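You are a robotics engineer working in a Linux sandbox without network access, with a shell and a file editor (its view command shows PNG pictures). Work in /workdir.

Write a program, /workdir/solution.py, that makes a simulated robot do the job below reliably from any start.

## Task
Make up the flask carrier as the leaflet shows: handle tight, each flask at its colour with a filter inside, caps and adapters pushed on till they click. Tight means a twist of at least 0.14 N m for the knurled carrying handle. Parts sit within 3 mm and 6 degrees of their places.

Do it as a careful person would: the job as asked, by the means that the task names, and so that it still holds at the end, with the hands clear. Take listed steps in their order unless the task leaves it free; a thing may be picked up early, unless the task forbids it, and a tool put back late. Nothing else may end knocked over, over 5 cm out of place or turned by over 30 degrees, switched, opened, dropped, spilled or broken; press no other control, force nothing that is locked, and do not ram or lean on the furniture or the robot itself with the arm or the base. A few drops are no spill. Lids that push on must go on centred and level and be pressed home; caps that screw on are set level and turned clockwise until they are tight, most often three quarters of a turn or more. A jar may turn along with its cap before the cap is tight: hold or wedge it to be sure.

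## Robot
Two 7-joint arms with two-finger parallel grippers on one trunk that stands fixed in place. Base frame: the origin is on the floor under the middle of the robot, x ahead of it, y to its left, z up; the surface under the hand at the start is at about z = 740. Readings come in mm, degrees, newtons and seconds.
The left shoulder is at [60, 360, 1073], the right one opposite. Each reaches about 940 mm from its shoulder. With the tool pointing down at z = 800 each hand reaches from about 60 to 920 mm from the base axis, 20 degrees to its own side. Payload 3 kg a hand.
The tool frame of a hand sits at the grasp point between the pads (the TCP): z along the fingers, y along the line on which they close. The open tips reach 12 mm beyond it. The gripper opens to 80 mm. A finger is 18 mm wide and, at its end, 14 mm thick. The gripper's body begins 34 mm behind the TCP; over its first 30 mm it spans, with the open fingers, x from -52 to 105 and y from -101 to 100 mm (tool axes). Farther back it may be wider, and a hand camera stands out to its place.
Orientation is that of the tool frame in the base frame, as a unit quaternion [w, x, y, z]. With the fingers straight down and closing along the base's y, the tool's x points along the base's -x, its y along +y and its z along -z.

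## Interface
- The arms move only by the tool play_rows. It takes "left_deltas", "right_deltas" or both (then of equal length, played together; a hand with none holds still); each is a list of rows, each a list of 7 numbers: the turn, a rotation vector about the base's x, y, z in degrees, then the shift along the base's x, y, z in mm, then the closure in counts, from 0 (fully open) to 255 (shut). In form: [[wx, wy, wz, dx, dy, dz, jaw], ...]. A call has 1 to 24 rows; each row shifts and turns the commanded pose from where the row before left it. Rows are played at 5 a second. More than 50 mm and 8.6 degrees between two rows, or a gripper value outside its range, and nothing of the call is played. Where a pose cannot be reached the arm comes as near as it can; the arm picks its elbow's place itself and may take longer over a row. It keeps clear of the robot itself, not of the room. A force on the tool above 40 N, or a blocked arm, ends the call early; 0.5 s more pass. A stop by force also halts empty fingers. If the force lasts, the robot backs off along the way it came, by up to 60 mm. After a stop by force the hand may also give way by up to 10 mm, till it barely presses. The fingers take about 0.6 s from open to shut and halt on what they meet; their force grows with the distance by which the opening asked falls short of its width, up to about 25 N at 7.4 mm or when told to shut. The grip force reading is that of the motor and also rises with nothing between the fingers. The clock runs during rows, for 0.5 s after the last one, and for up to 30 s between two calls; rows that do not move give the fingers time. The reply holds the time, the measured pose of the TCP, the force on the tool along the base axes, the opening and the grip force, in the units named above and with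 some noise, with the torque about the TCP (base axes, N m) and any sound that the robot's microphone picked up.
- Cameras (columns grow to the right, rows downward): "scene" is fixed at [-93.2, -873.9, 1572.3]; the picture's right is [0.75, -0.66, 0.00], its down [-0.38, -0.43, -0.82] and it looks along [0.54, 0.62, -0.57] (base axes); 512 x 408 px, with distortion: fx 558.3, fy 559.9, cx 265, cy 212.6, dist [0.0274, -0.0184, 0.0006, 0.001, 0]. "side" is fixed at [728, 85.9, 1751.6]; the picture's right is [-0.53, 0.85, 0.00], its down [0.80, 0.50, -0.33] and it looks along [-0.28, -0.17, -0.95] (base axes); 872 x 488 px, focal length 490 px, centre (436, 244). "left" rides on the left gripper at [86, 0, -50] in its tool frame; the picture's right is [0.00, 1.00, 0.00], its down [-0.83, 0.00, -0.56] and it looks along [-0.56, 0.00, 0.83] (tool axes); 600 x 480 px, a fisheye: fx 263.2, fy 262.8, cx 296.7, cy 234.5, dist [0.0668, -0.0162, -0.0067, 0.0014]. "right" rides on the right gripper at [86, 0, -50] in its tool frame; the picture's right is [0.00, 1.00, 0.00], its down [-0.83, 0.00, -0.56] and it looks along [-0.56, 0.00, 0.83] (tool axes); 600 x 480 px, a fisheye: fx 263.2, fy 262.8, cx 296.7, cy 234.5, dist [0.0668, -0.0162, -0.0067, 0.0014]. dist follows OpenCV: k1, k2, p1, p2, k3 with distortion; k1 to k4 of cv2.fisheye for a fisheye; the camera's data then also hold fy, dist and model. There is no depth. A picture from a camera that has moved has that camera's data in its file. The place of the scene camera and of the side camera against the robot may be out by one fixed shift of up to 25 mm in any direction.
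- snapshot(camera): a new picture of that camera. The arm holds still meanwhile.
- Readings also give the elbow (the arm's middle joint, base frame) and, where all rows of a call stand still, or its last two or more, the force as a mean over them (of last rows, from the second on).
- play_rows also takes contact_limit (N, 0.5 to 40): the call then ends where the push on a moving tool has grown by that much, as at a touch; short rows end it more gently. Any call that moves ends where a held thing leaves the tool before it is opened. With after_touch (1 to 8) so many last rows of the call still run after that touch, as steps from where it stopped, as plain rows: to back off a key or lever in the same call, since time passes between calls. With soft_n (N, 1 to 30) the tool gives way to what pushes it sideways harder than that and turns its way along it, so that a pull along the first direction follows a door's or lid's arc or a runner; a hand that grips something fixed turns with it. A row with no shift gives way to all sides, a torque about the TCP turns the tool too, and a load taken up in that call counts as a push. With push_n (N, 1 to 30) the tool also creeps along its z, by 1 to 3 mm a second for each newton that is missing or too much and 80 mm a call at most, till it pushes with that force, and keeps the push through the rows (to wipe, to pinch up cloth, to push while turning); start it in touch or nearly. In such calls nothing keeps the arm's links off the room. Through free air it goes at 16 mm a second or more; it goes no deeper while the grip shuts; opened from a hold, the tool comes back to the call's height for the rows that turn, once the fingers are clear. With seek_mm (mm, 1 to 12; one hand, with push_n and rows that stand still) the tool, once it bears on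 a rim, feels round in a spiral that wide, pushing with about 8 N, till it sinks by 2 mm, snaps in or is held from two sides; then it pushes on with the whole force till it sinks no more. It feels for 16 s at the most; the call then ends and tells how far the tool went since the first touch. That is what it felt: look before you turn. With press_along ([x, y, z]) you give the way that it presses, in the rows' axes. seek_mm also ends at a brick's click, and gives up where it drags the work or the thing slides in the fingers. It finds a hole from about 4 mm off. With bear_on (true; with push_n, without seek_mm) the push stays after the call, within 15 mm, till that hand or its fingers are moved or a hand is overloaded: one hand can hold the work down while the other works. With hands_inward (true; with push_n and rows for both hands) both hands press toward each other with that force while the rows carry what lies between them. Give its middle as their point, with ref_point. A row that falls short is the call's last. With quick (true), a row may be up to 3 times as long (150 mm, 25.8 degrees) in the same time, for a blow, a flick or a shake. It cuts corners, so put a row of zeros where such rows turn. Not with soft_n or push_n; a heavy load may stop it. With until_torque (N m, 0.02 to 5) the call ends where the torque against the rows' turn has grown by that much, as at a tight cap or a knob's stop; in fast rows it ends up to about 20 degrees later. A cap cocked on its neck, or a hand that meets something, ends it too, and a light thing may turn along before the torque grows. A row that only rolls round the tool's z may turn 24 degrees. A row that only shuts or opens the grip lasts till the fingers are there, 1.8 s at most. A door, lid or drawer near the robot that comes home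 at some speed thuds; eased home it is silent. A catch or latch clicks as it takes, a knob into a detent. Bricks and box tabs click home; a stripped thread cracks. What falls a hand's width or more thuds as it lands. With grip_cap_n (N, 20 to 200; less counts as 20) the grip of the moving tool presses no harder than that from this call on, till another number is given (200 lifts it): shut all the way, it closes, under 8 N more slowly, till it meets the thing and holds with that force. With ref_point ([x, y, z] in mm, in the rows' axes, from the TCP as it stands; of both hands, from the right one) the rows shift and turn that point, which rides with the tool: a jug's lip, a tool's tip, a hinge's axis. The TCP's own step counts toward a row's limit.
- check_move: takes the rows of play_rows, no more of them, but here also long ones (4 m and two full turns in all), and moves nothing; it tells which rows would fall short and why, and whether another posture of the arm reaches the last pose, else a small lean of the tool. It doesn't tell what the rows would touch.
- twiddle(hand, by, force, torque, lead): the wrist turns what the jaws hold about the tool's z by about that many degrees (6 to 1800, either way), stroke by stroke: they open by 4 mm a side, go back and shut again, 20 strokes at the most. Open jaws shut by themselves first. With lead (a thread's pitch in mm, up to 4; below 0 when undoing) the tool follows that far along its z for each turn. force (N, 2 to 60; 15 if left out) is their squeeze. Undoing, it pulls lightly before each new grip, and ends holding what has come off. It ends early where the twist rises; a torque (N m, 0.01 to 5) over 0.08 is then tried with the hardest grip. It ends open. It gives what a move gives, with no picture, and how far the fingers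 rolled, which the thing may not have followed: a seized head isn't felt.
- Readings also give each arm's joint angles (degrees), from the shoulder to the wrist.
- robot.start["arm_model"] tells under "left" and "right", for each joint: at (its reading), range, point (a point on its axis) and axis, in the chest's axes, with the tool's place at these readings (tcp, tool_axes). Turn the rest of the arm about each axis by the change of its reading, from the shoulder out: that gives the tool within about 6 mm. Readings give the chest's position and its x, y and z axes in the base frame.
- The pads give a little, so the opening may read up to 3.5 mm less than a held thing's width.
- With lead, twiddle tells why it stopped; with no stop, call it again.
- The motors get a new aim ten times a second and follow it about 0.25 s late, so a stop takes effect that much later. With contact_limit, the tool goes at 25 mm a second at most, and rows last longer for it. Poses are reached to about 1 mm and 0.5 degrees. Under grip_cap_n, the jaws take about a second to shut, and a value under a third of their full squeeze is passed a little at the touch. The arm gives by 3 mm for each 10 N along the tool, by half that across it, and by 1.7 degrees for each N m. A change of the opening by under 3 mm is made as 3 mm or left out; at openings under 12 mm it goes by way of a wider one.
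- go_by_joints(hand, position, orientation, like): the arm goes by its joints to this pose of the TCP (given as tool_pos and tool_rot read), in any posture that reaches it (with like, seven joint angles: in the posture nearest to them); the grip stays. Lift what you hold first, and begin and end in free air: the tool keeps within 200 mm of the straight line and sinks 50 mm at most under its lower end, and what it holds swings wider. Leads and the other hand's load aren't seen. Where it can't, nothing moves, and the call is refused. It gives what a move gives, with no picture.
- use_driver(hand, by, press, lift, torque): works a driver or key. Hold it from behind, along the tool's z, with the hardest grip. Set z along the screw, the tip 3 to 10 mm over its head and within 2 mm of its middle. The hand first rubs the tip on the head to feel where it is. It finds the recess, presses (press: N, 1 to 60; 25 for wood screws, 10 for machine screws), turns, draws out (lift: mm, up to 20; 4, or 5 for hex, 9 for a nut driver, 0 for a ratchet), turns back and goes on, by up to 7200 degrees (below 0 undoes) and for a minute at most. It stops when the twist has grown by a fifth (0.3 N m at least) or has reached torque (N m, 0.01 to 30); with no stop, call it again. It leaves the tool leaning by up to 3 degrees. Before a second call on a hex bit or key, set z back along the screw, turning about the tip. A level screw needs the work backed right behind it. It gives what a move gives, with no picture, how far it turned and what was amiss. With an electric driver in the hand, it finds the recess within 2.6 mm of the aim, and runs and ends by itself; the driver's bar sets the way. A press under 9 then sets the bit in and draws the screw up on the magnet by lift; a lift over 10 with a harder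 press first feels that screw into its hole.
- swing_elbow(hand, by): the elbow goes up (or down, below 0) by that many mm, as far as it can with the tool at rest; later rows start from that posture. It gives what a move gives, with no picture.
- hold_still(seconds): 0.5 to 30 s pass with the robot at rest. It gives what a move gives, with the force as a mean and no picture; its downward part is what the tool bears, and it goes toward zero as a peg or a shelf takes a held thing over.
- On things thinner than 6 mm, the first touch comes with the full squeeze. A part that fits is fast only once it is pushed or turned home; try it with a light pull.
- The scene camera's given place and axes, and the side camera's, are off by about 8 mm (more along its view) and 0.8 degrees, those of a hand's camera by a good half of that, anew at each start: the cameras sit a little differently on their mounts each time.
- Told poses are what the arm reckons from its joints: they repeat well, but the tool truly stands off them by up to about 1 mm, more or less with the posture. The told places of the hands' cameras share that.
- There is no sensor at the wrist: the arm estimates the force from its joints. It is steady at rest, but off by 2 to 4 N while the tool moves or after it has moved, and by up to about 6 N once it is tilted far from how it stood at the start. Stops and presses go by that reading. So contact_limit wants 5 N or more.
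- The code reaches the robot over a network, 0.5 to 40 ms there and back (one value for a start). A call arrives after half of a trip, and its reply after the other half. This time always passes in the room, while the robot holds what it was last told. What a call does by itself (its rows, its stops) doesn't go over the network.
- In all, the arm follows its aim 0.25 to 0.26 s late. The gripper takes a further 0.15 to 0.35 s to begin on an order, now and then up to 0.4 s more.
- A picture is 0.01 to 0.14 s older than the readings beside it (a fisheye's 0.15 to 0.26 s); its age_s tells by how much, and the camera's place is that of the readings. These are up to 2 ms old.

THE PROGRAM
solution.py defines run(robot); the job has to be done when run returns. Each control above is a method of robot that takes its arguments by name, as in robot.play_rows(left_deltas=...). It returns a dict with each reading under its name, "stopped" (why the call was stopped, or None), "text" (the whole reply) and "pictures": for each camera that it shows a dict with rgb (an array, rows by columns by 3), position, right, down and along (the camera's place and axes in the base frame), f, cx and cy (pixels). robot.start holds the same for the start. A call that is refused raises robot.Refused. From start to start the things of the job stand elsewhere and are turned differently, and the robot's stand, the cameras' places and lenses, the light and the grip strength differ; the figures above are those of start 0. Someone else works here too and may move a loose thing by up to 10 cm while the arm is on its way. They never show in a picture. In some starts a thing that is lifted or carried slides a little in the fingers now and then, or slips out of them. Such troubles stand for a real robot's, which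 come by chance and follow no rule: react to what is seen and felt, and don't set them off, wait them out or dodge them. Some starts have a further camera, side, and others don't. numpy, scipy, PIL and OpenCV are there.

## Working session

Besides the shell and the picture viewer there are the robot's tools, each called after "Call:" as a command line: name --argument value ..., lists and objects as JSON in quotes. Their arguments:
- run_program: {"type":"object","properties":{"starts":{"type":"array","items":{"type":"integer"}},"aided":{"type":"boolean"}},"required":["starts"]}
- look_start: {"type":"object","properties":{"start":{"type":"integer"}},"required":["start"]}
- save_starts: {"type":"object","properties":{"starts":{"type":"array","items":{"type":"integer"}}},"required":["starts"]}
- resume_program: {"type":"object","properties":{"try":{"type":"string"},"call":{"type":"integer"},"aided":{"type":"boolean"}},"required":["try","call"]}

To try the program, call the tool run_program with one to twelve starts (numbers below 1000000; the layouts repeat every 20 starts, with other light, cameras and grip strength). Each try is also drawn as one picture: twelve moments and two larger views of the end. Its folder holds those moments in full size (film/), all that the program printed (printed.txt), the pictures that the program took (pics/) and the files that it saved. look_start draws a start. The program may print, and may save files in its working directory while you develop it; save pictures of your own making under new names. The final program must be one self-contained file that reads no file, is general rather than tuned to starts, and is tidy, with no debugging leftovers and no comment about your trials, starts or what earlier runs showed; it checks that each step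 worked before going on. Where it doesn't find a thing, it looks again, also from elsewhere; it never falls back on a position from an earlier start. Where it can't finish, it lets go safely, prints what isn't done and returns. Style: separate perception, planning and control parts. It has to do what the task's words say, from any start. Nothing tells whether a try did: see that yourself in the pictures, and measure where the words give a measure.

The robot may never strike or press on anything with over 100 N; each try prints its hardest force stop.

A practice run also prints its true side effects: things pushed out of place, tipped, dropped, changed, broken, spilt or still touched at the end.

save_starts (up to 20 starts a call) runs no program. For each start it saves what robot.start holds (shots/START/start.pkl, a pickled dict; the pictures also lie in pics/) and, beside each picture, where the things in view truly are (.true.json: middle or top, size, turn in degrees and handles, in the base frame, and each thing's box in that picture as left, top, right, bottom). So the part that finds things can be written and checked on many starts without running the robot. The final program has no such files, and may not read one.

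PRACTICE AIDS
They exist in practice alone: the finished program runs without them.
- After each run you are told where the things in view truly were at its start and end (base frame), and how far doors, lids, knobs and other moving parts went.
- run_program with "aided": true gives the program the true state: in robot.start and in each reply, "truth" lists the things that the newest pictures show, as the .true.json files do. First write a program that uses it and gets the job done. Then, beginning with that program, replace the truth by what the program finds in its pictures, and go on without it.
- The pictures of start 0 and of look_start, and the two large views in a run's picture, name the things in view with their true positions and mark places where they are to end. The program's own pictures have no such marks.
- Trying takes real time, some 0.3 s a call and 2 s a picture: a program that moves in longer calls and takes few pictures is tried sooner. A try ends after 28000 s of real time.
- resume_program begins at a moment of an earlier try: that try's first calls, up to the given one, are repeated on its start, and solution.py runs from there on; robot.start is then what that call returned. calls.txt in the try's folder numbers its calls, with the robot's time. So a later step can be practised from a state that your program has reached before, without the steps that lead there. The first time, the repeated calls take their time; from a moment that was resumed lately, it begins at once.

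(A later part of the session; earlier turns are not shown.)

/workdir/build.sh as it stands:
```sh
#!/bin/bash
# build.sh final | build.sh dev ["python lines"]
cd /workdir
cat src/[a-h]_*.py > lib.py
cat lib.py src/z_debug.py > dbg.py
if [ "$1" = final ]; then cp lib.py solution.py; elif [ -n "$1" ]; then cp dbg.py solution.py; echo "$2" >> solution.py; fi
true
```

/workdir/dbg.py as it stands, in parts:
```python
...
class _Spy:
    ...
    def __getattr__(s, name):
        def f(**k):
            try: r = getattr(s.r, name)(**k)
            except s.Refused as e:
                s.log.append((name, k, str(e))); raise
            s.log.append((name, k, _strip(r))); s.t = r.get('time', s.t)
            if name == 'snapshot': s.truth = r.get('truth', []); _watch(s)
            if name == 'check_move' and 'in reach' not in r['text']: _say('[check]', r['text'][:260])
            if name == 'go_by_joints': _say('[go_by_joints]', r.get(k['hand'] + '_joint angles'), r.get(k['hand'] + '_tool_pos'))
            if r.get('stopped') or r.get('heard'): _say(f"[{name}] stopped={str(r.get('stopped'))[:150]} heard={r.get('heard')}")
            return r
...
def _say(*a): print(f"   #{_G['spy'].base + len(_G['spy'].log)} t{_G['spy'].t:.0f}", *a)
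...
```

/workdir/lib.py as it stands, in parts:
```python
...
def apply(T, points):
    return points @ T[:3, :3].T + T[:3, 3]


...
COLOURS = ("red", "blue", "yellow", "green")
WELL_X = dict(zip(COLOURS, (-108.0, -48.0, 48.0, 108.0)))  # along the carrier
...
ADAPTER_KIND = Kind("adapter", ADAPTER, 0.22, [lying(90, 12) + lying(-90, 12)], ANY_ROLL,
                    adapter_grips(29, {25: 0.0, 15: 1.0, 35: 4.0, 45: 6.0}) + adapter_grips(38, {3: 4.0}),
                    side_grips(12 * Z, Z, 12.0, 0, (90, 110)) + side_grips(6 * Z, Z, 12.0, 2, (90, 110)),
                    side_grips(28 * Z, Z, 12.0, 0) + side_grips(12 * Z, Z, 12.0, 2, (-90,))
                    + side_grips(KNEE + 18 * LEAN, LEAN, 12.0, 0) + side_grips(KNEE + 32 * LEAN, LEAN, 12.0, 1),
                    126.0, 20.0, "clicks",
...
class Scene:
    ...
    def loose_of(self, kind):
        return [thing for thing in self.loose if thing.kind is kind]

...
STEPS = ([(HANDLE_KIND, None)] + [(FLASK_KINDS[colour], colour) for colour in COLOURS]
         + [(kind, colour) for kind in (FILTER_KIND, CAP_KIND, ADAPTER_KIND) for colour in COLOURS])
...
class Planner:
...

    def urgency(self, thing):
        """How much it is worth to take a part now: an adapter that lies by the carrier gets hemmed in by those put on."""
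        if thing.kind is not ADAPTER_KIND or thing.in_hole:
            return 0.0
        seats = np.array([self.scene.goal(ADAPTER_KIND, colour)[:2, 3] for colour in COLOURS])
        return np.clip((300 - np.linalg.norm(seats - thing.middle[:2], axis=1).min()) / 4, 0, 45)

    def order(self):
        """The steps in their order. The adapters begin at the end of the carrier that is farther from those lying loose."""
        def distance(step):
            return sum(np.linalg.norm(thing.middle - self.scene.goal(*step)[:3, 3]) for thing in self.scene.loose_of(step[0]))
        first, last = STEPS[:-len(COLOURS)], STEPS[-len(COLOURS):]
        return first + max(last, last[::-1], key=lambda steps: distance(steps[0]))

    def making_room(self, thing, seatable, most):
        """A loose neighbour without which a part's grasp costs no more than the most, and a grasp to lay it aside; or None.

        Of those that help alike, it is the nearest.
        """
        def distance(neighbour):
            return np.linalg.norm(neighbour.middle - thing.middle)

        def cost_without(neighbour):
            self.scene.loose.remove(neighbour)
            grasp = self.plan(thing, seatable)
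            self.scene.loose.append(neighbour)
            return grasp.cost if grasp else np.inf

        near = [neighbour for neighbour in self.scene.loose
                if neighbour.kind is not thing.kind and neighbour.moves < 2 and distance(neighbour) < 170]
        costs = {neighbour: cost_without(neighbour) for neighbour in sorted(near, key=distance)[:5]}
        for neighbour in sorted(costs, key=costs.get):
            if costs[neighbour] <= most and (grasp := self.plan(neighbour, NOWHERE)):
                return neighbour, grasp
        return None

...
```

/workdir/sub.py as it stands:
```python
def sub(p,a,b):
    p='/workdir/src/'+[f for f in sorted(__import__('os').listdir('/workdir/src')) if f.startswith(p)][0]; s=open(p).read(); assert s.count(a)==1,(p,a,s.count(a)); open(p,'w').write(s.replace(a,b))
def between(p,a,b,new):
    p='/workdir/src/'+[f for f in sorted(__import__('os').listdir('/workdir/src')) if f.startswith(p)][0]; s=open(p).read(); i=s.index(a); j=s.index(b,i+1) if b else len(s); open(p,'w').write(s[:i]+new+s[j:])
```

```bash
cd /workdir; grep -c "OK" m_2.txt m_3.txt; grep -h "==" m_2.txt | grep -v "tight \[\]" | sort -t t -k3 | cut -c1-130; echo; grep -h "FAILED\|Error" m_2.txt m_3.txt; echo; cat m_2.txt m_3.txt | cut -c1-130 | awk '/^==/{p=($0 ~ /FAILED/)} p'; grep -h '!!!' m_2.txt m_3.txt
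```

```text
m_2.txt:60
m_3.txt:0
== 028_start110 seed 1: OK t 249 cpu 72 n 10 tight [-16]
== 030_start111 seed -2: OK t 324 cpu 70 n 12 tight [2, -23, -7]
== 030_start111 seed 0: OK t 277 cpu 54 n 10 tight [4]
== 028_start112 seed 1: OK t 265 cpu 41 n 9 tight [3]
== 030_start116 seed 0: OK t 328 cpu 81 n 13 tight [2]
== 030_start116 seed 1: OK t 264 cpu 39 n 9 tight [-1]
== 030_start122 seed -2: OK t 301 cpu 60 n 12 tight [2]
== 030_start122 seed 1: OK t 311 cpu 48 n 12 tight [-4, -1]
== 030_start124 seed 1: OK t 317 cpu 165 n 12 tight [-4, -5, -4]
== 030_start135 seed -2: OK t 257 cpu 53 n 9 tight [-1]
== 031_start200 seed -2: OK t 220 cpu 52 n 8 tight [-16]
== 031_start200 seed 0: OK t 226 cpu 40 n 8 tight [-26]
== 031_start200 seed 1: OK t 262 cpu 30 n 9 tight [3]
== 031_start205 seed 0: OK t 262 cpu 46 n 10 tight [2]
== 031_start206 seed -2: OK t 251 cpu 69 n 11 tight [-16]
== 031_start206 seed 0: OK t 282 cpu 62 n 11 tight [-9, -10]
== 031_start206 seed 1: OK t 276 cpu 31 n 10 tight [-11]
== 031_start207 seed -2: OK t 228 cpu 37 n 10 tight [1]
== 031_start208 seed -2: OK t 255 cpu 59 n 12 tight [-6, 4]
== 031_start208 seed 0: OK t 286 cpu 68 n 10 tight [-11]
== 031_start209 seed 0: OK t 262 cpu 45 n 9 tight [2]
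== 031_start209 seed 1: OK t 266 cpu 124 n 10 tight [1]
== 031_start218 seed 1: OK t 358 cpu 79 n 13 tight [1, -16]
== 031_start219 seed -2: OK t 280 cpu 85 n 12 tight [-1]
== 031_start219 seed 0: OK t 297 cpu 67 n 12 tight [-16]

KeyError: (Kind(name='cap', shape=<dbg.Shape object at 0x7f652519fb60>, sure=0.25, rests=[[array([[1., 0., 0.],
KeyError: (Kind(name='cap', shape=<dbg.Shape object at 0x7f65246a8130>, sure=0.25, rests=[[array([[1., 0., 0.],

  t157 !!! adapter hits fixture 23 [ 606. -350.  759.]
  t199 !!! reach left -4.3947673329057855 [ 546. -233. 1080.]
  t100 !!! adapter hits fixture 4 [ 465. -301.  765.]
  t169 !!! reach right -4.227963126984157 [ 557. -351. 1080.]
  t71 !!! adapter hits fixture 11 [ 632. -244.  756.]
  t106 !!! adapter hits fixture 4 [ 768. -304.  757.]
  t135 !!! adapter hits fixture 11 [ 638. -381.  776.]
  t170 !!! adapter hits fixture 4 [ 724. -246.  755.]
  t15 !!! adapter hits fixture 6 [ 682. -137.  784.]
  t145 !!! reach left -4.024078014031139 [ 475. -285. 1080.]
```

```bash
cd /workdir && grep -n "def goal" -B14 -A16 src/d_scene.py; grep -n "WELLS" src/*.py; tail -12 m_3.txt | cut -c1-150
```

```text
36-
37-    def loose_of(self, kind):
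38-        return [thing for thing in self.loose if thing.kind is kind]
39-
40-    def stack(self, colour):
41-        """What is seated in one well, from the bottom up."""
42-        return [thing for (_, well), thing in self.seated.items() if well == colour]
43-
44-    def support(self, kind, colour):
45-        """The thing that takes a part."""
46-        if kind is ADAPTER_KIND:
47-            return self.seated[CAP_KIND, colour]
48-        return self.seated[FLASK_KINDS[colour], colour] if kind in (FILTER_KIND, CAP_KIND) else self.carrier
49-
50:    def goal(self, kind, colour):
51-        """Where a part belongs. Adapters lean away from the carrier's labels."""
52-        T, support = self.carrier.pose @ pose((WELL_X.get(colour, 0.0), 0, kind.seat)), self.support(kind, colour)
53-        if support is not self.carrier:
54-            T[:2, 3] = apply(support.pose, support.shape.solids[-1].b)[:2]
55-        return T
56-
57-    def bench(self):
58-        """Two corners of the stretch round the fixtures that is sure to be bench, well back from its edges."""
59-        fixtures = np.vstack([thing.skin for thing in (self.carrier, self.tray, self.mat) if thing])[:, :2]
60-        return np.array([fixtures.min(axis=0) + (10, -150), fixtures.max(axis=0) + (100, 0)])
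61-
62-    def overhang(self, points):
63-        """How far some points reach beyond that stretch."""
64-        low, high = self.bench()
65-        return max(0.0, (low - points[:, :2]).max(), (points[:, :2] - high).max())
66-
       [ 0.9, -0. , -0.3],
       [-0.3,  0. , -0.9]]), array([[-0.3,  1. ,  0.1],
       [ 0.9,  0.3, -0.3],
       [-0.3,  0. , -0.9]]), array([[-0.6,  0.8,  0.2],
       [ 0.8,  0.6, -0.3],
       [-0.3,  0. , -0.9]]), array([[-0.8,  0.6,  0.3],
       [ 0.6,  0.8, -0.2],
       [-0.3,  0. , -0.9]]), array([[-0.9,  0.3,  0.3],
       [ 0.3,  1. , -0.1],
       [-0.3,  0. , -0.9]]), array([[-1.,  0.,  0.],
       [ 0.,  1.,  0.],
       [ 0.,  0., -1.]])], seating_grips=[Grip(point=array([ 0.,  0., 40.]), axis=array([0., 0., 1.]), width=23.0, tilt=0, cost=0.0, spins=(0, 15, 30,
```

```bash
cd /workdir && cat > e2.py <<'EOF'
from sub import *
sub('d_','''    def stack(self, colour):''','''    def from_well(self, thing, colour):
        """The level distance of a thing from one of the carrier's wells."""
        return np.linalg.norm((thing.middle - apply(self.carrier.pose, WELL_X[colour] * X))[:2])

    def stack(self, colour):''')
between('e_','    def urgency(self','    def making_room','''    def urgency(self, thing):
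        """How much it is worth to take a part now: an adapter that lies by the carrier gets hemmed in by those put on."""
        if thing.kind is not ADAPTER_KIND or thing.in_hole:
            return 0.0
        return np.clip((300 - min(self.scene.from_well(thing, colour) for colour in COLOURS)) / 4, 0, 45)

    def order(self):
        """The steps in their order. The adapters begin at the end of the carrier that is farther from those lying loose."""
        def distance(kind, colour):
            return sum(self.scene.from_well(thing, colour) for thing in self.scene.loose_of(kind))
        earlier, adapters = STEPS[:-len(COLOURS)], STEPS[-len(COLOURS):]
        return earlier + max(adapters, adapters[::-1], key=lambda steps: distance(*steps[0]))

''')
EOF
python3 e2.py && ./build.sh && python3 unused.py | head -4 && timeout 570 python3 mock.py 0:1 -2,0,1 > m_3.txt 2>&1; grep -c "OK" m_3.txt; grep -h "FAILED\|Error" m_3.txt | cut -c1-150; cat m_3.txt | cut -c1-130 | awk '/^==/{p=($0 ~ /FAILED/)} p'; grep -h '!!!' m_3.txt
```

```text
unused ['run', '__init__', '__init__', '__init__', '__init__', '__init__', '__init__', '__init__', '__init__', '__init__', '__init__', '__init__', '__init__', '__init__']
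attrs stored only []
outline {'eye', 'streaks', 'spacing'}
[]
60
  t16 !!! handle hits adapter 5 [ 574. -180.  793.]
  t5 !!! reach right -5.407825722923198 [ 825. -281. 1080.]
  t5 !!! reach right -3.6558962044459324 [ 824. -263. 1079.]
  t14 !!! handle hits adapter 6 [ 526. -428.  798.]
  t16 !!! handle hits fixture 6 [ 818. -283.  760.]
  t15 !!! handle hits fixture 8 [ 812. -426.  756.]
  t14 !!! handle hits fixture 4 [ 706. -303.  761.]
  t15 !!! handle hits adapter 8 [ 679. -397.  795.]
```

```bash
cd /workdir && python3 - <<'EOF'
from sub import *
sub('z_',"""            if name == 'go_by_joints':""","""            if name == 'swing_elbow': _say('[swing]', k['hand'], [x[2].get(k['hand'] + '_elbow') for x in s.log if isinstance(x[2], dict) and 'left_elbow' in x[2]][-2:], r.get(k['hand'] + '_tool_pos'))
            if name == 'go_by_joints':""")
EOF
cp -r src src_bak_0000; ./build.sh dev "pass"
```

```text
(no output)
```

Call:
run_program --starts '[416,408,411,419,415,400,402,417]'

```text
start 416: the program ran to its end; ended at 1389 s after 950 calls; force stops 2, the hardest at 40 N; side effects: none; picture: runs/038_start416/film.png
truly, at the start (base frame, mm): flask carrier middle [581.0, -36.0, 758.0], turned 90.0 degrees; red-taped flask middle [702.0, 242.0, 799.0], turned -90.0 degrees; white filter insert middle [495.0, -269.0, 753.0], turned -90.0 degrees; blue-taped flask middle [636.0, 242.0, 799.0], turned -90.0 degrees; white filter insert middle [495.0, -341.0, 753.0], turned -90.0 degrees; yellow-taped flask middle [702.0, 158.0, 799.0], turned -90.0 degrees; white filter insert middle [564.0, -313.0, 753.0], turned -64.0 degrees; green-taped flask middle [636.0, 158.0, 799.0], turned -90.0 degrees; white filter insert middle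 [631.0, -392.0, 750.0], turned 92.0 degrees; knurled carrying handle middle [712.0, -305.0, 824.0], turned -90.0 degrees; brown rubber cap middle [498.0, 242.0, 769.0], turned -90.0 degrees; angled steel adapter middle [608.0, -222.0, 753.0], turned 105.0 degrees; brown rubber cap middle [479.0, 134.0, 769.0], turned 161.0 degrees; angled steel adapter middle [630.0, -347.0, 790.0], turned -90.0 degrees; brown rubber cap middle [566.0, 242.0, 769.0], turned -90.0 degrees; angled steel adapter middle [711.0, -239.0, 752.0], turned 46.0 degrees
truly, at the end (base frame, mm): flask carrier middle [581.0, -36.0, 758.0], turned 90.0 degrees; red-taped flask middle [582.0, -144.0, 801.0], turned -120.0 degrees; white filter insert middle [581.0, 13.0, 854.0], turned -90.0 degrees; blue-taped flask middle [582.0, -84.0, 801.0], turned -166.0 degrees; white filter insert middle [582.0, -144.0, 854.0], turned -46.0 degrees; yellow-taped flask middle [581.0, 13.0, 801.0], turned -135.0 degrees; white filter insert middle [582.0, -84.0, 854.0], turned -7.0 degrees; green-taped flask middle [582.0, 72.0, 801.0], turned -136.0 degrees; white filter insert middle [581.0, 72.0, 854.0], turned 49.0 degrees; knurled carrying handle middle [581.0, -36.0, 834.0], turned -91.0 degrees; brown rubber cap middle [582.0, -144.0, 863.0], turned -104.0 degrees; angled steel adapter middle [564.0, 72.0, 911.0], turned 92.0 degrees; brown rubber cap middle [582.0, -84.0, 863.0], turned -169.0 degrees; angled steel adapter middle [564.0, -84.0, 911.0], turned 89.0 degrees; brown rubber cap middle [581.0, 13.0, 863.0], turned -150.0 degrees; angled steel adapter middle [563.0, 13.0, 911.0], turned 88.0 degrees
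handle: the part slipped out of the hand
cap at red: the hand touched 11 mm early
The carrier is made up.

start 408: the program ran to its end; ended at 1480 s after 954 calls; force stops 0; side effects: none; picture: runs/038_start408/film.png
truly, at the start (base frame, mm): flask carrier middle [654.0, 8.0, 758.0], turned -41.0 degrees; red-taped flask middle [816.0, 284.0, 793.0], turned 19.0 degrees; white filter insert middle [545.0, -169.0, 753.0], turned -90.0 degrees; blue-taped flask middle [686.0, 342.0, 799.0], turned -90.0 degrees; white filter insert middle [545.0, -241.0, 753.0], turned -90.0 degrees; yellow-taped flask middle [752.0, 258.0, 799.0], turned -90.0 degrees; white filter insert middle [605.0, -169.0, 753.0], turned -90.0 degrees; green-taped flask middle [686.0, 258.0, 799.0], turned -90.0 degrees; white filter insert middle [567.0, -292.0, 750.0], turned -41.0 degrees; knurled carrying handle middle [762.0, -205.0, 824.0], turned -90.0 degrees; brown rubber cap middle [548.0, 342.0, 769.0], turned -90.0 degrees; angled steel adapter middle [680.0, -163.0, 790.0], turned -90.0 degrees; brown rubber cap middle [548.0, 234.0, 769.0], turned -22.0 degrees; angled steel adapter middle [680.0, -247.0, 790.0], turned -90.0 degrees; brown rubber cap middle [616.0, 342.0, 769.0], turned -90.0 degrees; angled steel adapter middle [778.0, -155.0, 751.0], turned -137.0 degrees
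truly, at the end (base frame, mm): flask carrier middle [654.0, 8.0, 758.0], turned -41.0 degrees; red-taped flask middle [573.0, 78.0, 801.0], turned -6.0 degrees; white filter insert middle [573.0, 78.0, 854.0], turned -75.0 degrees; blue-taped flask middle [618.0, 39.0, 801.0], turned -86.0 degrees; white filter insert middle [691.0, -24.0, 854.0], turned 34.0 degrees; yellow-taped flask middle [691.0, -24.0, 801.0], turned 139.0 degrees; white filter insert middle [618.0, 40.0, 854.0], turned -116.0 degrees; green-taped flask middle [736.0, -62.0, 801.0], turned 94.0 degrees; white filter insert middle [737.0, -62.0, 854.0], turned 7.0 degrees; knurled carrying handle middle [654.0, 8.0, 834.0], turned -71.0 degrees; brown rubber cap middle [618.0, 39.0, 863.0], turned -101.0 degrees; angled steel adapter middle [630.0, 53.0, 911.0], turned -41.0 degrees; brown rubber cap middle [573.0, 78.0, 863.0], turned -35.0 degrees; angled steel adapter middle [585.0, 91.0, 911.0], turned -42.0 degrees; brown rubber cap middle [691.0, -24.0, 863.0], turned 65.0 degrees; angled steel adapter middle [747.0, -48.0, 911.0], turned -38.0 degrees
The carrier is made up.

start 411: the program ran to its end; ended at 1458 s after 996 calls; force stops 0; side effects: none; picture: runs/038_start411/film.png
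truly, at the start (base frame, mm): flask carrier middle [548.0, -69.0, 758.0], turned 143.0 degrees; red-taped flask middle [740.0, 194.0, 793.0], turned 127.0 degrees; white filter insert middle [442.0, -331.0, 753.0], turned -90.0 degrees; blue-taped flask middle [586.0, 192.0, 799.0], turned -90.0 degrees; white filter insert middle [441.0, -403.0, 753.0], turned -90.0 degrees; yellow-taped flask middle [652.0, 108.0, 799.0], turned -90.0 degrees; white filter insert middle [502.0, -332.0, 753.0], turned -90.0 degrees; green-taped flask middle [586.0, 108.0, 799.0], turned -90.0 degrees; white filter insert middle [513.0, -421.0, 753.0], turned -104.0 degrees; knurled carrying handle middle [659.0, -369.0, 824.0], turned -90.0 degrees; brown rubber cap middle [448.0, 192.0, 769.0], turned -90.0 degrees; angled steel adapter middle [637.0, -242.0, 749.0], turned 136.0 degrees; brown rubber cap middle [417.0, 97.0, 769.0], turned -167.0 degrees; angled steel adapter middle [577.0, -410.0, 790.0], turned -90.0 degrees; brown rubber cap middle [516.0, 192.0, 769.0], turned -90.0 degrees; angled steel adapter middle [682.0, -284.0, 749.0], turned 70.0 degrees
truly, at the end (base frame, mm): flask carrier middle [548.0, -69.0, 758.0], turned 143.0 degrees; red-taped flask middle [635.0, -135.0, 801.0], turned 75.0 degrees; white filter insert middle [635.0, -135.0, 854.0], turned -82.0 degrees; blue-taped flask middle [587.0, -97.0, 801.0], turned -34.0 degrees; white filter insert middle [511.0, -40.0, 854.0], turned -112.0 degrees; yellow-taped flask middle [510.0, -40.0, 801.0], turned -99.0 degrees; white filter insert middle [462.0, -4.0, 854.0], turned -90.0 degrees; green-taped flask middle [462.0, -4.0, 801.0], turned -102.0 degrees; white filter insert middle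 [587.0, -98.0, 854.0], turned 13.0 degrees; knurled carrying handle middle [548.0, -69.0, 834.0], turned -66.0 degrees; brown rubber cap middle [587.0, -97.0, 863.0], turned -52.0 degrees; angled steel adapter middle [451.0, -19.0, 911.0], turned 142.0 degrees; brown rubber cap middle [510.0, -40.0, 863.0], turned -173.0 degrees; angled steel adapter middle [575.0, -112.0, 911.0], turned 141.0 degrees; brown rubber cap middle [635.0, -135.0, 863.0], turned -127.0 degrees; angled steel adapter middle [499.0, -54.0, 911.0], turned 141.0 degrees
adapter at green: it has shifted in the hand
adapter at green: it is turned by 6 degrees
The carrier is made up.

start 419: the program ran to its end; ended at 1442 s after 959 calls; force stops 0; side effects: none; picture: runs/038_start419/film.png
truly, at the start (base frame, mm): flask carrier middle [602.0, 4.0, 758.0], turned 164.0 degrees; red-taped flask middle [799.0, 293.0, 793.0], turned -25.0 degrees; white filter insert middle [495.0, -229.0, 753.0], turned -86.0 degrees; blue-taped flask middle [636.0, 292.0, 799.0], turned -90.0 degrees; white filter insert middle [500.0, -300.0, 753.0], turned -86.0 degrees; yellow-taped flask middle [702.0, 208.0, 799.0], turned -90.0 degrees; white filter insert middle [554.0, -224.0, 753.0], turned -86.0 degrees; green-taped flask middle [636.0, 208.0, 799.0], turned -90.0 degrees; white filter insert middle [552.0, -289.0, 753.0], turned -81.0 degrees; knurled carrying handle middle [714.0, -249.0, 824.0], turned -86.0 degrees; brown rubber cap middle [498.0, 292.0, 769.0], turned -90.0 degrees; angled steel adapter middle [629.0, -213.0, 790.0], turned -86.0 degrees; brown rubber cap middle [498.0, 208.0, 769.0], turned -90.0 degrees; angled steel adapter middle [635.0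, -296.0, 790.0], turned -86.0 degrees; brown rubber cap middle [566.0, 292.0, 769.0], turned -90.0 degrees; angled steel adapter middle [718.0, -187.0, 749.0], turned -126.0 degrees
truly, at the end (base frame, mm): flask carrier middle [602.0, 4.0, 758.0], turned 164.0 degrees; red-taped flask middle [706.0, -27.0, 801.0], turned -71.0 degrees; white filter insert middle [706.0, -27.0, 854.0], turned -71.0 degrees; blue-taped flask middle [648.0, -9.0, 801.0], turned -76.0 degrees; white filter insert middle [648.0, -9.0, 854.0], turned 32.0 degrees; yellow-taped flask middle [556.0, 18.0, 801.0], turned -106.0 degrees; white filter insert middle [497.0, 35.0, 854.0], turned -73.0 degrees; green-taped flask middle [498.0, 36.0, 801.0], turned -106.0 degrees; white filter insert middle [555.0, 19.0, 854.0], turned -62.0 degrees; knurled carrying handle middle [602.0, 4.0, 834.0], turned -61.0 degrees; brown rubber cap middle [556.0, 18.0, 863.0], turned -107.0 degrees; angled steel adapter middle [551.0, 1.0, 911.0], turned 163.0 degrees; brown rubber cap middle [706.0, -27.0, 863.0], turned -107.0 degrees; angled steel adapter middle [643.0, -26.0, 911.0], turned 163.0 degrees; brown rubber cap middle [498.0, 36.0, 863.0], turned -106.0 degrees; angled steel adapter middle [493.0, 18.0, 911.0], turned 164.0 degrees
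The carrier is made up.

start 415: the program ran to its end; ended at 1416 s after 954 calls; force stops 0; side effects: none; picture: runs/038_start415/film.png
truly, at the start (base frame, mm): flask carrier middle [662.0, -62.0, 758.0], turned 171.0 degrees; red-taped flask middle [766.0, 202.0, 799.0], turned -88.0 degrees; white filter insert middle [528.0, -324.0, 753.0], turned -87.0 degrees; blue-taped flask middle [700.0, 200.0, 799.0], turned -88.0 degrees; white filter insert middle [531.0, -395.0, 753.0], turned -87.0 degrees; yellow-taped flask middle [769.0, 118.0, 799.0], turned -88.0 degrees; white filter insert middle [667.0, -437.0, 751.0], turned -101.0 degrees; green-taped flask middle [703.0, 116.0, 799.0], turned -88.0 degrees; white filter insert middle [591.0, -392.0, 753.0], turned -87.0 degrees; knurled carrying handle middle [746.0, -348.0, 824.0], turned -87.0 degrees; brown rubber cap middle [562.0, 196.0, 769.0], turned -88.0 degrees; angled steel adapter middle [662.0, -310.0, 790.0], turned -87.0 degrees; brown rubber cap middle [553.0, 95.0, 769.0], turned -112.0 degrees; angled steel adapter middle [667.0, -394.0, 790.0], turned -87.0 degrees; brown rubber cap middle [630.0, 198.0, 769.0], turned -88.0 degrees; angled steel adapter middle [738.0, -226.0, 749.0], turned 68.0 degrees
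truly, at the end (base frame, mm): flask carrier middle [662.0, -61.0, 758.0], turned 171.0 degrees; red-taped flask middle [770.0, -77.0, 801.0], turned -111.0 degrees; white filter insert middle [710.0, -68.0, 854.0], turned 56.0 degrees; blue-taped flask middle [711.0, -68.0, 801.0], turned -7.0 degrees; white filter insert middle [615.0, -54.0, 854.0], turned -65.0 degrees; yellow-taped flask middle [615.0, -54.0, 801.0], turned -81.0 degrees; white filter insert middle [556.0, -45.0, 854.0], turned -4.0 degrees; green-taped flask middle [556.0, -45.0, 801.0], turned -111.0 degrees; white filter insert middle [770.0, -78.0, 854.0], turned -53.0 degrees; knurled carrying handle middle [662.0, -61.0, 834.0], turned -53.0 degrees; brown rubber cap middle [556.0, -45.0, 863.0], turned -113.0 degrees; angled steel adapter middle [707.0, -86.0, 911.0], turned 169.0 degrees; brown rubber cap middle [770.0, -77.0, 863.0], turned -122.0 degrees; angled steel adapter middle [613.0, -72.0, 911.0], turned 171.0 degrees; brown rubber cap middle [615.0, -54.0, 863.0], turned -99.0 degrees; angled steel adapter middle [554.0, -63.0, 911.0], turned 173.0 degrees
adapter at green: it has shifted in the hand
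The carrier is made up.

start 400: the program ran to its end; ended at 1450 s after 981 calls; force stops 0; side effects: none; picture: runs/038_start400/film.png
truly, at the start (base frame, mm): flask carrier middle [567.0, 0.0, 758.0], turned 150.0 degrees; red-taped flask middle [657.0, 290.0, 799.0], turned -93.0 degrees; white filter insert middle [445.0, -219.0, 753.0], turned -90.0 degrees; blue-taped flask middle [591.0, 294.0, 799.0], turned -93.0 degrees; white filter insert middle [445.0, -291.0, 753.0], turned -90.0 degrees; yellow-taped flask middle [652.0, 206.0, 799.0], turned -93.0 degrees; white filter insert middle [505.0, -219.0, 753.0], turned -90.0 degrees; green-taped flask middle [586.0, 210.0, 799.0], turned -93.0 degrees; white filter insert middle [491.0, -339.0, 751.0], turned 56.0 degrees; knurled carrying handle middle [662.0, -255.0, 824.0], turned -90.0 degrees; brown rubber cap middle [453.0, 302.0, 769.0], turned -93.0 degrees; angled steel adapter middle [580.0, -213.0, 790.0], turned -90.0 degrees; brown rubber cap middle [448.0, 219.0, 769.0], turned -93.0 degrees; angled steel adapter middle [581.0, -344.0, 751.0], turned -93.0 degrees; brown rubber cap middle [521.0, 298.0, 769.0], turned -93.0 degrees; angled steel adapter middle [642.0, -213.0, 790.0], turned -90.0 degrees
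truly, at the end (base frame, mm): flask carrier middle [567.0, 0.0, 758.0], turned 149.0 degrees; red-taped flask middle [660.0, -55.0, 801.0], turned -145.0 degrees; white filter insert middle [526.0, 24.0, 854.0], turned -88.0 degrees; blue-taped flask middle [609.0, -25.0, 801.0], turned -122.0 degrees; white filter insert middle [660.0, -55.0, 854.0], turned -90.0 degrees; yellow-taped flask middle [526.0, 24.0, 801.0], turned -109.0 degrees; white filter insert middle [608.0, -24.0, 854.0], turned 17.0 degrees; green-taped flask middle [475.0, 56.0, 801.0], turned -109.0 degrees; knurled carrying handle middle [567.0, 0.0, 834.0], turned -75.0 degrees; brown rubber cap middle [526.0, 24.0, 863.0], turned -107.0 degrees; angled steel adapter middle [465.0, 40.0, 911.0], turned 149.0 degrees; brown rubber cap middle [660.0, -55.0, 863.0], turned -122.0 degrees; angled steel adapter middle [651.0, -70.0, 911.0], turned 150.0 degrees; brown rubber cap middle [475.0, 56.0, 863.0], turned -107.0 degrees; angled steel adapter middle [517.0, 9.0, 911.0], turned 149.0 degrees; brown rubber cap middle [609.0, -25.0, 863.0], turned 103.0 degrees
red flask at red: the part slipped out of the hand
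yellow flask at yellow: it has shifted in the hand
adapter at green: it is not fast yet
adapter at blue: the hand touched 4 mm early
The carrier is made up.

start 402: the program ran to its end; ended at 1523 s after 1011 calls; force stops 0; side effects: none; picture: runs/038_start402/film.png
truly, at the start (base frame, mm): flask carrier middle [633.0, -36.0, 758.0], turned 28.0 degrees; red-taped flask middle [755.0, 207.0, 799.0], turned -100.0 degrees; white filter insert middle [545.0, -269.0, 753.0], turned -90.0 degrees; blue-taped flask middle [690.0, 219.0, 799.0], turned -100.0 degrees; white filter insert middle [545.0, -340.0, 753.0], turned -90.0 degrees; yellow-taped flask middle [740.0, 125.0, 799.0], turned -100.0 degrees; white filter insert middle [623.0, -239.0, 753.0], turned 100.0 degrees; green-taped flask middle [675.0, 137.0, 799.0], turned -100.0 degrees; white filter insert middle [622.0, -302.0, 753.0], turned -112.0 degrees; knurled carrying handle middle [762.0, -305.0, 824.0], turned -90.0 degrees; brown rubber cap middle [554.0, 244.0, 769.0], turned -100.0 degrees; angled steel adapter middle [722.0, -223.0, 751.0], turned 95.0 degrees; brown rubber cap middle [517.0, 114.0, 767.0], turned 134.0 degrees; angled steel adapter middle [680.0, -347.0, 790.0], turned -90.0 degrees; brown rubber cap middle [625.0, 283.0, 767.0], turned -97.0 degrees; angled steel adapter middle [807.0, -239.0, 749.0], turned -160.0 degrees
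truly, at the end (base frame, mm): flask carrier middle [633.0, -36.0, 758.0], turned 28.0 degrees; red-taped flask middle [538.0, -87.0, 801.0], turned -105.0 degrees; white filter insert middle [591.0, -58.0, 854.0], turned -32.0 degrees; blue-taped flask middle [590.0, -58.0, 801.0], turned -102.0 degrees; white filter insert middle [538.0, -87.0, 854.0], turned -67.0 degrees; yellow-taped flask middle [675.0, -14.0, 801.0], turned 168.0 degrees; white filter insert middle [729.0, 15.0, 854.0], turned 172.0 degrees; green-taped flask middle [729.0, 15.0, 801.0], turned -103.0 degrees; white filter insert middle [675.0, -14.0, 854.0], turned 66.0 degrees; knurled carrying handle middle [633.0, -36.0, 834.0], turned -62.0 degrees; brown rubber cap middle [590.0, -58.0, 863.0], turned -103.0 degrees; angled steel adapter middle [666.0, 1.0, 911.0], turned 33.0 degrees; brown rubber cap middle [538.0, -87.0, 863.0], turned 113.0 degrees; angled steel adapter middle [720.0, 31.0, 911.0], turned 28.0 degrees; brown rubber cap middle [729.0, 15.0, 863.0], turned -129.0 degrees; angled steel adapter middle [582.0, -42.0, 911.0], turned 26.0 degrees
adapter at blue: the hand touched 4 mm early
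adapter at red: it has shifted in the hand
adapter at red: it is turned by 4 degrees
The carrier is made up.

start 417: the program ran to its end; ended at 1957 s after 1128 calls; force stops 1, the hardest at 40 N; side effects: none; picture: runs/038_start417/film.png
truly, at the start (base frame, mm): flask carrier middle [673.0, 59.0, 758.0], turned -116.0 degrees; red-taped flask middle [838.0, 387.0, 793.0], turned -21.0 degrees; white filter insert middle [529.0, -183.0, 753.0], turned -86.0 degrees; blue-taped flask middle [686.0, 342.0, 799.0], turned -90.0 degrees; white filter insert middle [534.0, -254.0, 753.0], turned -86.0 degrees; yellow-taped flask middle [752.0, 258.0, 799.0], turned -90.0 degrees; white filter insert middle [596.0, -151.0, 753.0], turned -112.0 degrees; green-taped flask middle [686.0, 258.0, 799.0], turned -90.0 degrees; white filter insert middle [607.0, -294.0, 752.0], turned -84.0 degrees; knurled carrying handle middle [748.0, -203.0, 824.0], turned -86.0 degrees; brown rubber cap middle [547.0, 392.0, 767.0], turned 27.0 degrees; angled steel adapter middle [669.0, -126.0, 753.0], turned 106.0 degrees; brown rubber cap middle [548.0, 258.0, 769.0], turned -90.0 degrees; angled steel adapter middle [669.0, -251.0, 790.0], turned -86.0 degrees; brown rubber cap middle [616.0, 342.0, 769.0], turned -90.0 degrees; angled steel adapter middle [725.0, -163.0, 790.0], turned -86.0 degrees
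truly, at the end (base frame, mm): flask carrier middle [672.0, 58.0, 758.0], turned -116.0 degrees; red-taped flask middle [720.0, 155.0, 801.0], turned 9.0 degrees; white filter insert middle [719.0, 155.0, 854.0], turned -13.0 degrees; blue-taped flask middle [694.0, 102.0, 801.0], turned -161.0 degrees; white filter insert middle [652.0, 15.0, 854.0], turned -72.0 degrees; yellow-taped flask middle [652.0, 15.0, 801.0], turned -59.0 degrees; white filter insert middle [694.0, 102.0, 854.0], turned 148.0 degrees; green-taped flask middle [625.0, -38.0, 801.0], turned -42.0 degrees; white filter insert middle [625.0, -38.0, 854.0], turned -140.0 degrees; knurled carrying handle middle [672.0, 58.0, 834.0], turned -57.0 degrees; brown rubber cap middle [625.0, -38.0, 863.0], turned -45.0 degrees; angled steel adapter middle [641.0, -46.0, 911.0], turned -114.0 degrees; brown rubber cap middle [694.0, 102.0, 863.0], turned -147.0 degrees; angled steel adapter middle [736.0, 147.0, 911.0], turned -117.0 degrees; brown rubber cap middle [720.0, 155.0, 863.0], turned -81.0 degrees; angled steel adapter middle [710.0, 94.0, 911.0], turned -115.0 degrees
adapter at red: it is turned by -4 degrees
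adapter at green: no way to take it was found
adapter at green: the part slipped out of the hand
The carrier is made up.
```

```bash
cd /workdir; ls; ls runs | tail -20; cat build.sh; wc -l src/*.py
```

```text
build.sh
cases.pkl
dbg.py
dev_common.py
dv.py
e1.py
e2.py
explore1.py
fds.pkl
final_033.py
fk.py
hds.pkl
hres.pkl
lib.py
m0.txt
m1.txt
m_1.txt
m_2.txt
m_3.txt
m_base.txt
mk
mk_cases.py
mock.py
o.png
o0.txt
o1.txt
pics
rp.py
runs
shots
show.sh
solution.py
src
src_bak_0000
src_bak_1030
src_bak_1120
src_bak_1210
src_bak_1320
src_bak_1500
src_bak_1540
src_bak_1625
src_bak_1840
src_bak_2040
sres.pkl
st.py
start0
sub.py
t1.py
t10.py
t11.py
t12.py
t13.py
t14.py
t15.py
t16.py
t17.py
t18.py
t19.py
t2.py
t20.py
t21.py
t22.py
t23.py
t24.py
t25.py
t26.py
t27.py
t28.py
t29.py
t3.py
t30.py
t31.py
t32.py
t33.py
t34.py
t35.py
t36.py
t37.py
t38.py
t39.py
t4.py
t40.py
t41.py
t42.py
t43.py
t44.py
t45.py
t46.py
t47.py
t48.py
t49.py
t5.py
t50.py
t51.py
t52.py
t53.py
t54.py
t55.py
t56.py
t57.py
t58.py
t5b.py
t6.py
t7.py
t8.py
t9.py
u1.py
unused.py
v
v.png
x1.txt
xlib.py
034_start312
034_start313
034_start314
034_start315
034_start316
034_start317
034_start318
034_start319
035_start305
035_start316
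036_start316
037_start316
038_start400
038_start402
038_start408
038_start411
038_start415
038_start416
038_start417
038_start419
#!/bin/bash
# build.sh final | build.sh dev ["python lines"]
cd /workdir
cat src/[a-h]_*.py > lib.py
cat lib.py src/z_debug.py > dbg.py
if [ "$1" = final ]; then cp lib.py solution.py; elif [ -n "$1" ]; then cp dbg.py solution.py; echo "$2" >> solution.py; fi
true
   106 src/a_geometry.py
   363 src/b_models.py
   366 src/c_perception.py
   259 src/d_scene.py
   561 src/e_planning.py
   257 src/f_control.py
   511 src/g_job.py
   170 src/z_debug.py
  2593 total
```

```bash
cd /workdir; for d in runs/038_start*; do echo == $d; grep -nE "stopped=[^N]|\[swing\]|blocked" $d/debug.txt | cut -c1-220 | head -40; done 2>&1 | head -200
```

```text
== runs/038_start400
29:   #91 t246 [twiddle] stopped=the twist at the wrist rose to the torque asked for heard=None
32:   #107 t272 [twiddle] stopped=the twist at the wrist rose to the torque asked for heard=None
40:   #134 t305 [play_rows] stopped=stopped in row 5 (left hand): the held thing left the tool; the commanded pose is now the measured one heard=None
227:   #751 t1136 [play_rows] stopped=stopped in row 6 (right hand): the force on the tool changed by as much as was asked; the commanded pose now lies on the row's line, as far along as t heard=None
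233:   #772 t1180 [play_rows] stopped=stopped in row 3 (right hand): the force on the tool changed by as much as was asked; the commanded pose now lies on the row's line, as far along as t heard=None
== runs/038_start402
29:   #93 t261 [twiddle] stopped=the twist at the wrist rose to the torque asked for heard=None
189:   #621 t946 [play_rows] stopped=stopped in row 3 (right hand): the force on the tool changed by as much as was asked; the commanded pose now lies on the row's line, as far along as t heard=None
195:   #645 t1018 [swing] right [[318.1, -333.1, 1272.0], [318.1, -333.1, 1272.0]] [680.1, -189.3, 813.1]
254:   #845 t1305 [play_rows] stopped=stopped in row 4 (right hand): the force on the tool changed by as much as was asked; the commanded pose now lies on the row's line, as far along as t heard=None
== runs/038_start408
29:   #92 t258 [twiddle] stopped=the twist at the wrist rose to the torque asked for heard=None
219:   #743 t1101 [swing] right [[360.8, -295.9, 1181.9], [360.8, -295.9, 1181.9]] [794.8, -163.9, 831.7]
221:   #748 t1111 [play_rows] stopped=stopped in row 3 (right hand): the force on the tool changed by as much as was asked; the commanded pose now lies on the row's line, as far along as t heard=None
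222:   #749 t1113 [play_rows] stopped=stopped in row 6 (right hand): the force on the tool changed by as much as was asked; the commanded pose now lies on the row's line, as far along as t heard=None
228:   #767 t1166 [play_rows] stopped=stopped in row 4 (right hand): the force on the tool changed by as much as was asked; the commanded pose now lies on the row's line, as far along as t heard=None
229:   #768 t1167 [play_rows] stopped=stopped in row 7 (right hand): the force on the tool changed by as much as was asked; the commanded pose now lies on the row's line, as far along as t heard=None
236:   #791 t1239 [play_rows] stopped=stopped in row 4 (right hand): the force on the tool changed by as much as was asked; the commanded pose now lies on the row's line, as far along as t heard=None
241:   #806 t1274 [swing] right [[347.9, -345.9, 1226.0], [343.0, -321.9, 1230.9]] [784.6, -191.5, 829.1]
243:   #811 t1283 [play_rows] stopped=stopped in row 3 (right hand): the force on the tool changed by as much as was asked; the commanded pose now lies on the row's line, as far along as t heard=None
256:   #856 t1368 [swing] left [[321.0, 199.2, 1184.1], [289.0, 164.1, 1198.1]] [585.6, -163.2, 819.7]
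== runs/038_start411
29:   #93 t251 [twiddle] stopped=the twist at the wrist rose to the torque asked for heard=None
32:   #109 t279 [twiddle] stopped=the twist at the wrist rose to the torque asked for heard=None
267:   #879 t1313 [play_rows] stopped=stopped in row 3 (right hand): the force on the tool changed by as much as was asked; the commanded pose now lies on the row's line, as far along as t heard=None
== runs/038_start415
29:   #86 t256 [twiddle] stopped=the twist at the wrist rose to the torque asked for heard=None
32:   #102 t283 [twiddle] stopped=the twist at the wrist rose to the torque asked for heard=None
187:   #612 t959 [swing] left [[311.0, 196.0, 1202.0], [274.2, 159.9, 1216.9]] [542.8, -172.7, 813.5]
248:   #811 t1228 [play_rows] stopped=stopped in row 3 (right hand): the force on the tool changed by as much as was asked; the commanded pose now lies on the row's line, as far along as t heard=None
261:   #854 t1307 [swing] left [[306.1, 215.9, 1233.1], [268.0, 179.1, 1248.0]] [521.9, -141.8, 814.2]
== runs/038_start416
24:   #72 t112 [play_rows] stopped=stopped in row 5 (right hand): the held thing left the tool; the commanded pose is now the measured one heard=None
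36:   #113 t272 [twiddle] stopped=the twist at the wrist rose to the torque asked for heard=None
39:   #127 t298 [twiddle] stopped=the twist at the wrist rose to the torque asked for heard=None
136:   #449 t716 [play_rows] stopped=stopped in row 6 (left hand): the force on the tool passed its limit at 40 N (the readings are from after the stop); the commanded pose is now the mea heard=None
216:   #720 t1077 [play_rows] stopped=stopped in row 4 (right hand): the force on the tool changed by as much as was asked; the commanded pose now lies on the row's line, as far along as t heard=None
217:   #722 t1080 [play_rows] stopped=stopped in row 5 (right hand): the force on the tool passed its limit at 40 N (the readings are from after the stop); the commanded pose is now the me heard=None
== runs/038_start417
29:   #91 t250 [twiddle] stopped=the twist at the wrist rose to the torque asked for heard=None
32:   #107 t278 [twiddle] stopped=the twist at the wrist rose to the torque asked for heard=None
179:   #588 t896 [play_rows] stopped=stopped in row 3 (right hand): the force on the tool changed by as much as was asked; the commanded pose now lies on the row's line, as far along as t heard=None
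242:   #807 t1324 [play_rows] stopped=stopped in row 3 (right hand): the force on the tool changed by as much as was asked; the commanded pose now lies on the row's line, as far along as t heard=None
243:   #811 t1333 [play_rows] stopped=stopped in row 8 (right hand): the force on the tool passed its limit at 40 N (the readings are from after the stop); the commanded pose is now the me heard=None
250:   #835 t1425 [play_rows] stopped=stopped in row 3 (right hand): the force on the tool changed by as much as was asked; the commanded pose now lies on the row's line, as far along as t heard=None
282:   #945 t1650 [play_rows] stopped=stopped in row 3 (left hand): the force on the tool changed by as much as was asked; the commanded pose now lies on the row's line, as far along as th heard=None
290:   #980 t1728 [play_rows] stopped=stopped in row 7 (right hand): the held thing left the tool; the commanded pose is now the measured one heard=None
298:   #1009 t1786 [play_rows] stopped=stopped in row 3 (right hand): the force on the tool changed by as much as was asked; the commanded pose now lies on the row's line, as far along as t heard=None
== runs/038_start419
29:   #92 t249 [twiddle] stopped=the twist at the wrist rose to the torque asked for heard=None
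32:   #108 t276 [twiddle] stopped=the twist at the wrist rose to the torque asked for heard=None
141:   #460 t730 [play_rows] stopped=stopped in row 3 (left hand): the held thing left the tool; the commanded pose is now the measured one heard=None
155:   #514 t800 [play_rows] stopped=stopped in row 3 (left hand): the held thing left the tool; the commanded pose is now the measured one heard=None
169:   #557 t856 [play_rows] stopped=stopped in row 3 (left hand): the held thing left the tool; the commanded pose is now the measured one heard=None
183:   #602 t921 [play_rows] stopped=stopped in row 3 (right hand): the force on the tool changed by as much as was asked; the commanded pose now lies on the row's line, as far along as t heard=None
184:   #604 t925 [play_rows] stopped=stopped in row 8 (right hand): the force on the tool changed by as much as was asked; the commanded pose now lies on the row's line, as far along as t heard=None
191:   #627 t981 [swing] right [[347.9, -360.0, 1227.0], [335.0, -308.9, 1242.0]] [738.6, -167.6, 817.0]
193:   #634 t994 [play_rows] stopped=stopped in row 3 (right hand): the force on the tool changed by as much as was asked; the commanded pose now lies on the row's line, as far along as t heard=None
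208:   #686 t1102 [swing] left [[253.1, 192.1, 1276.1], [253.1, 192.1, 1276.1]] [486.1, -116.1, 813.6]
```

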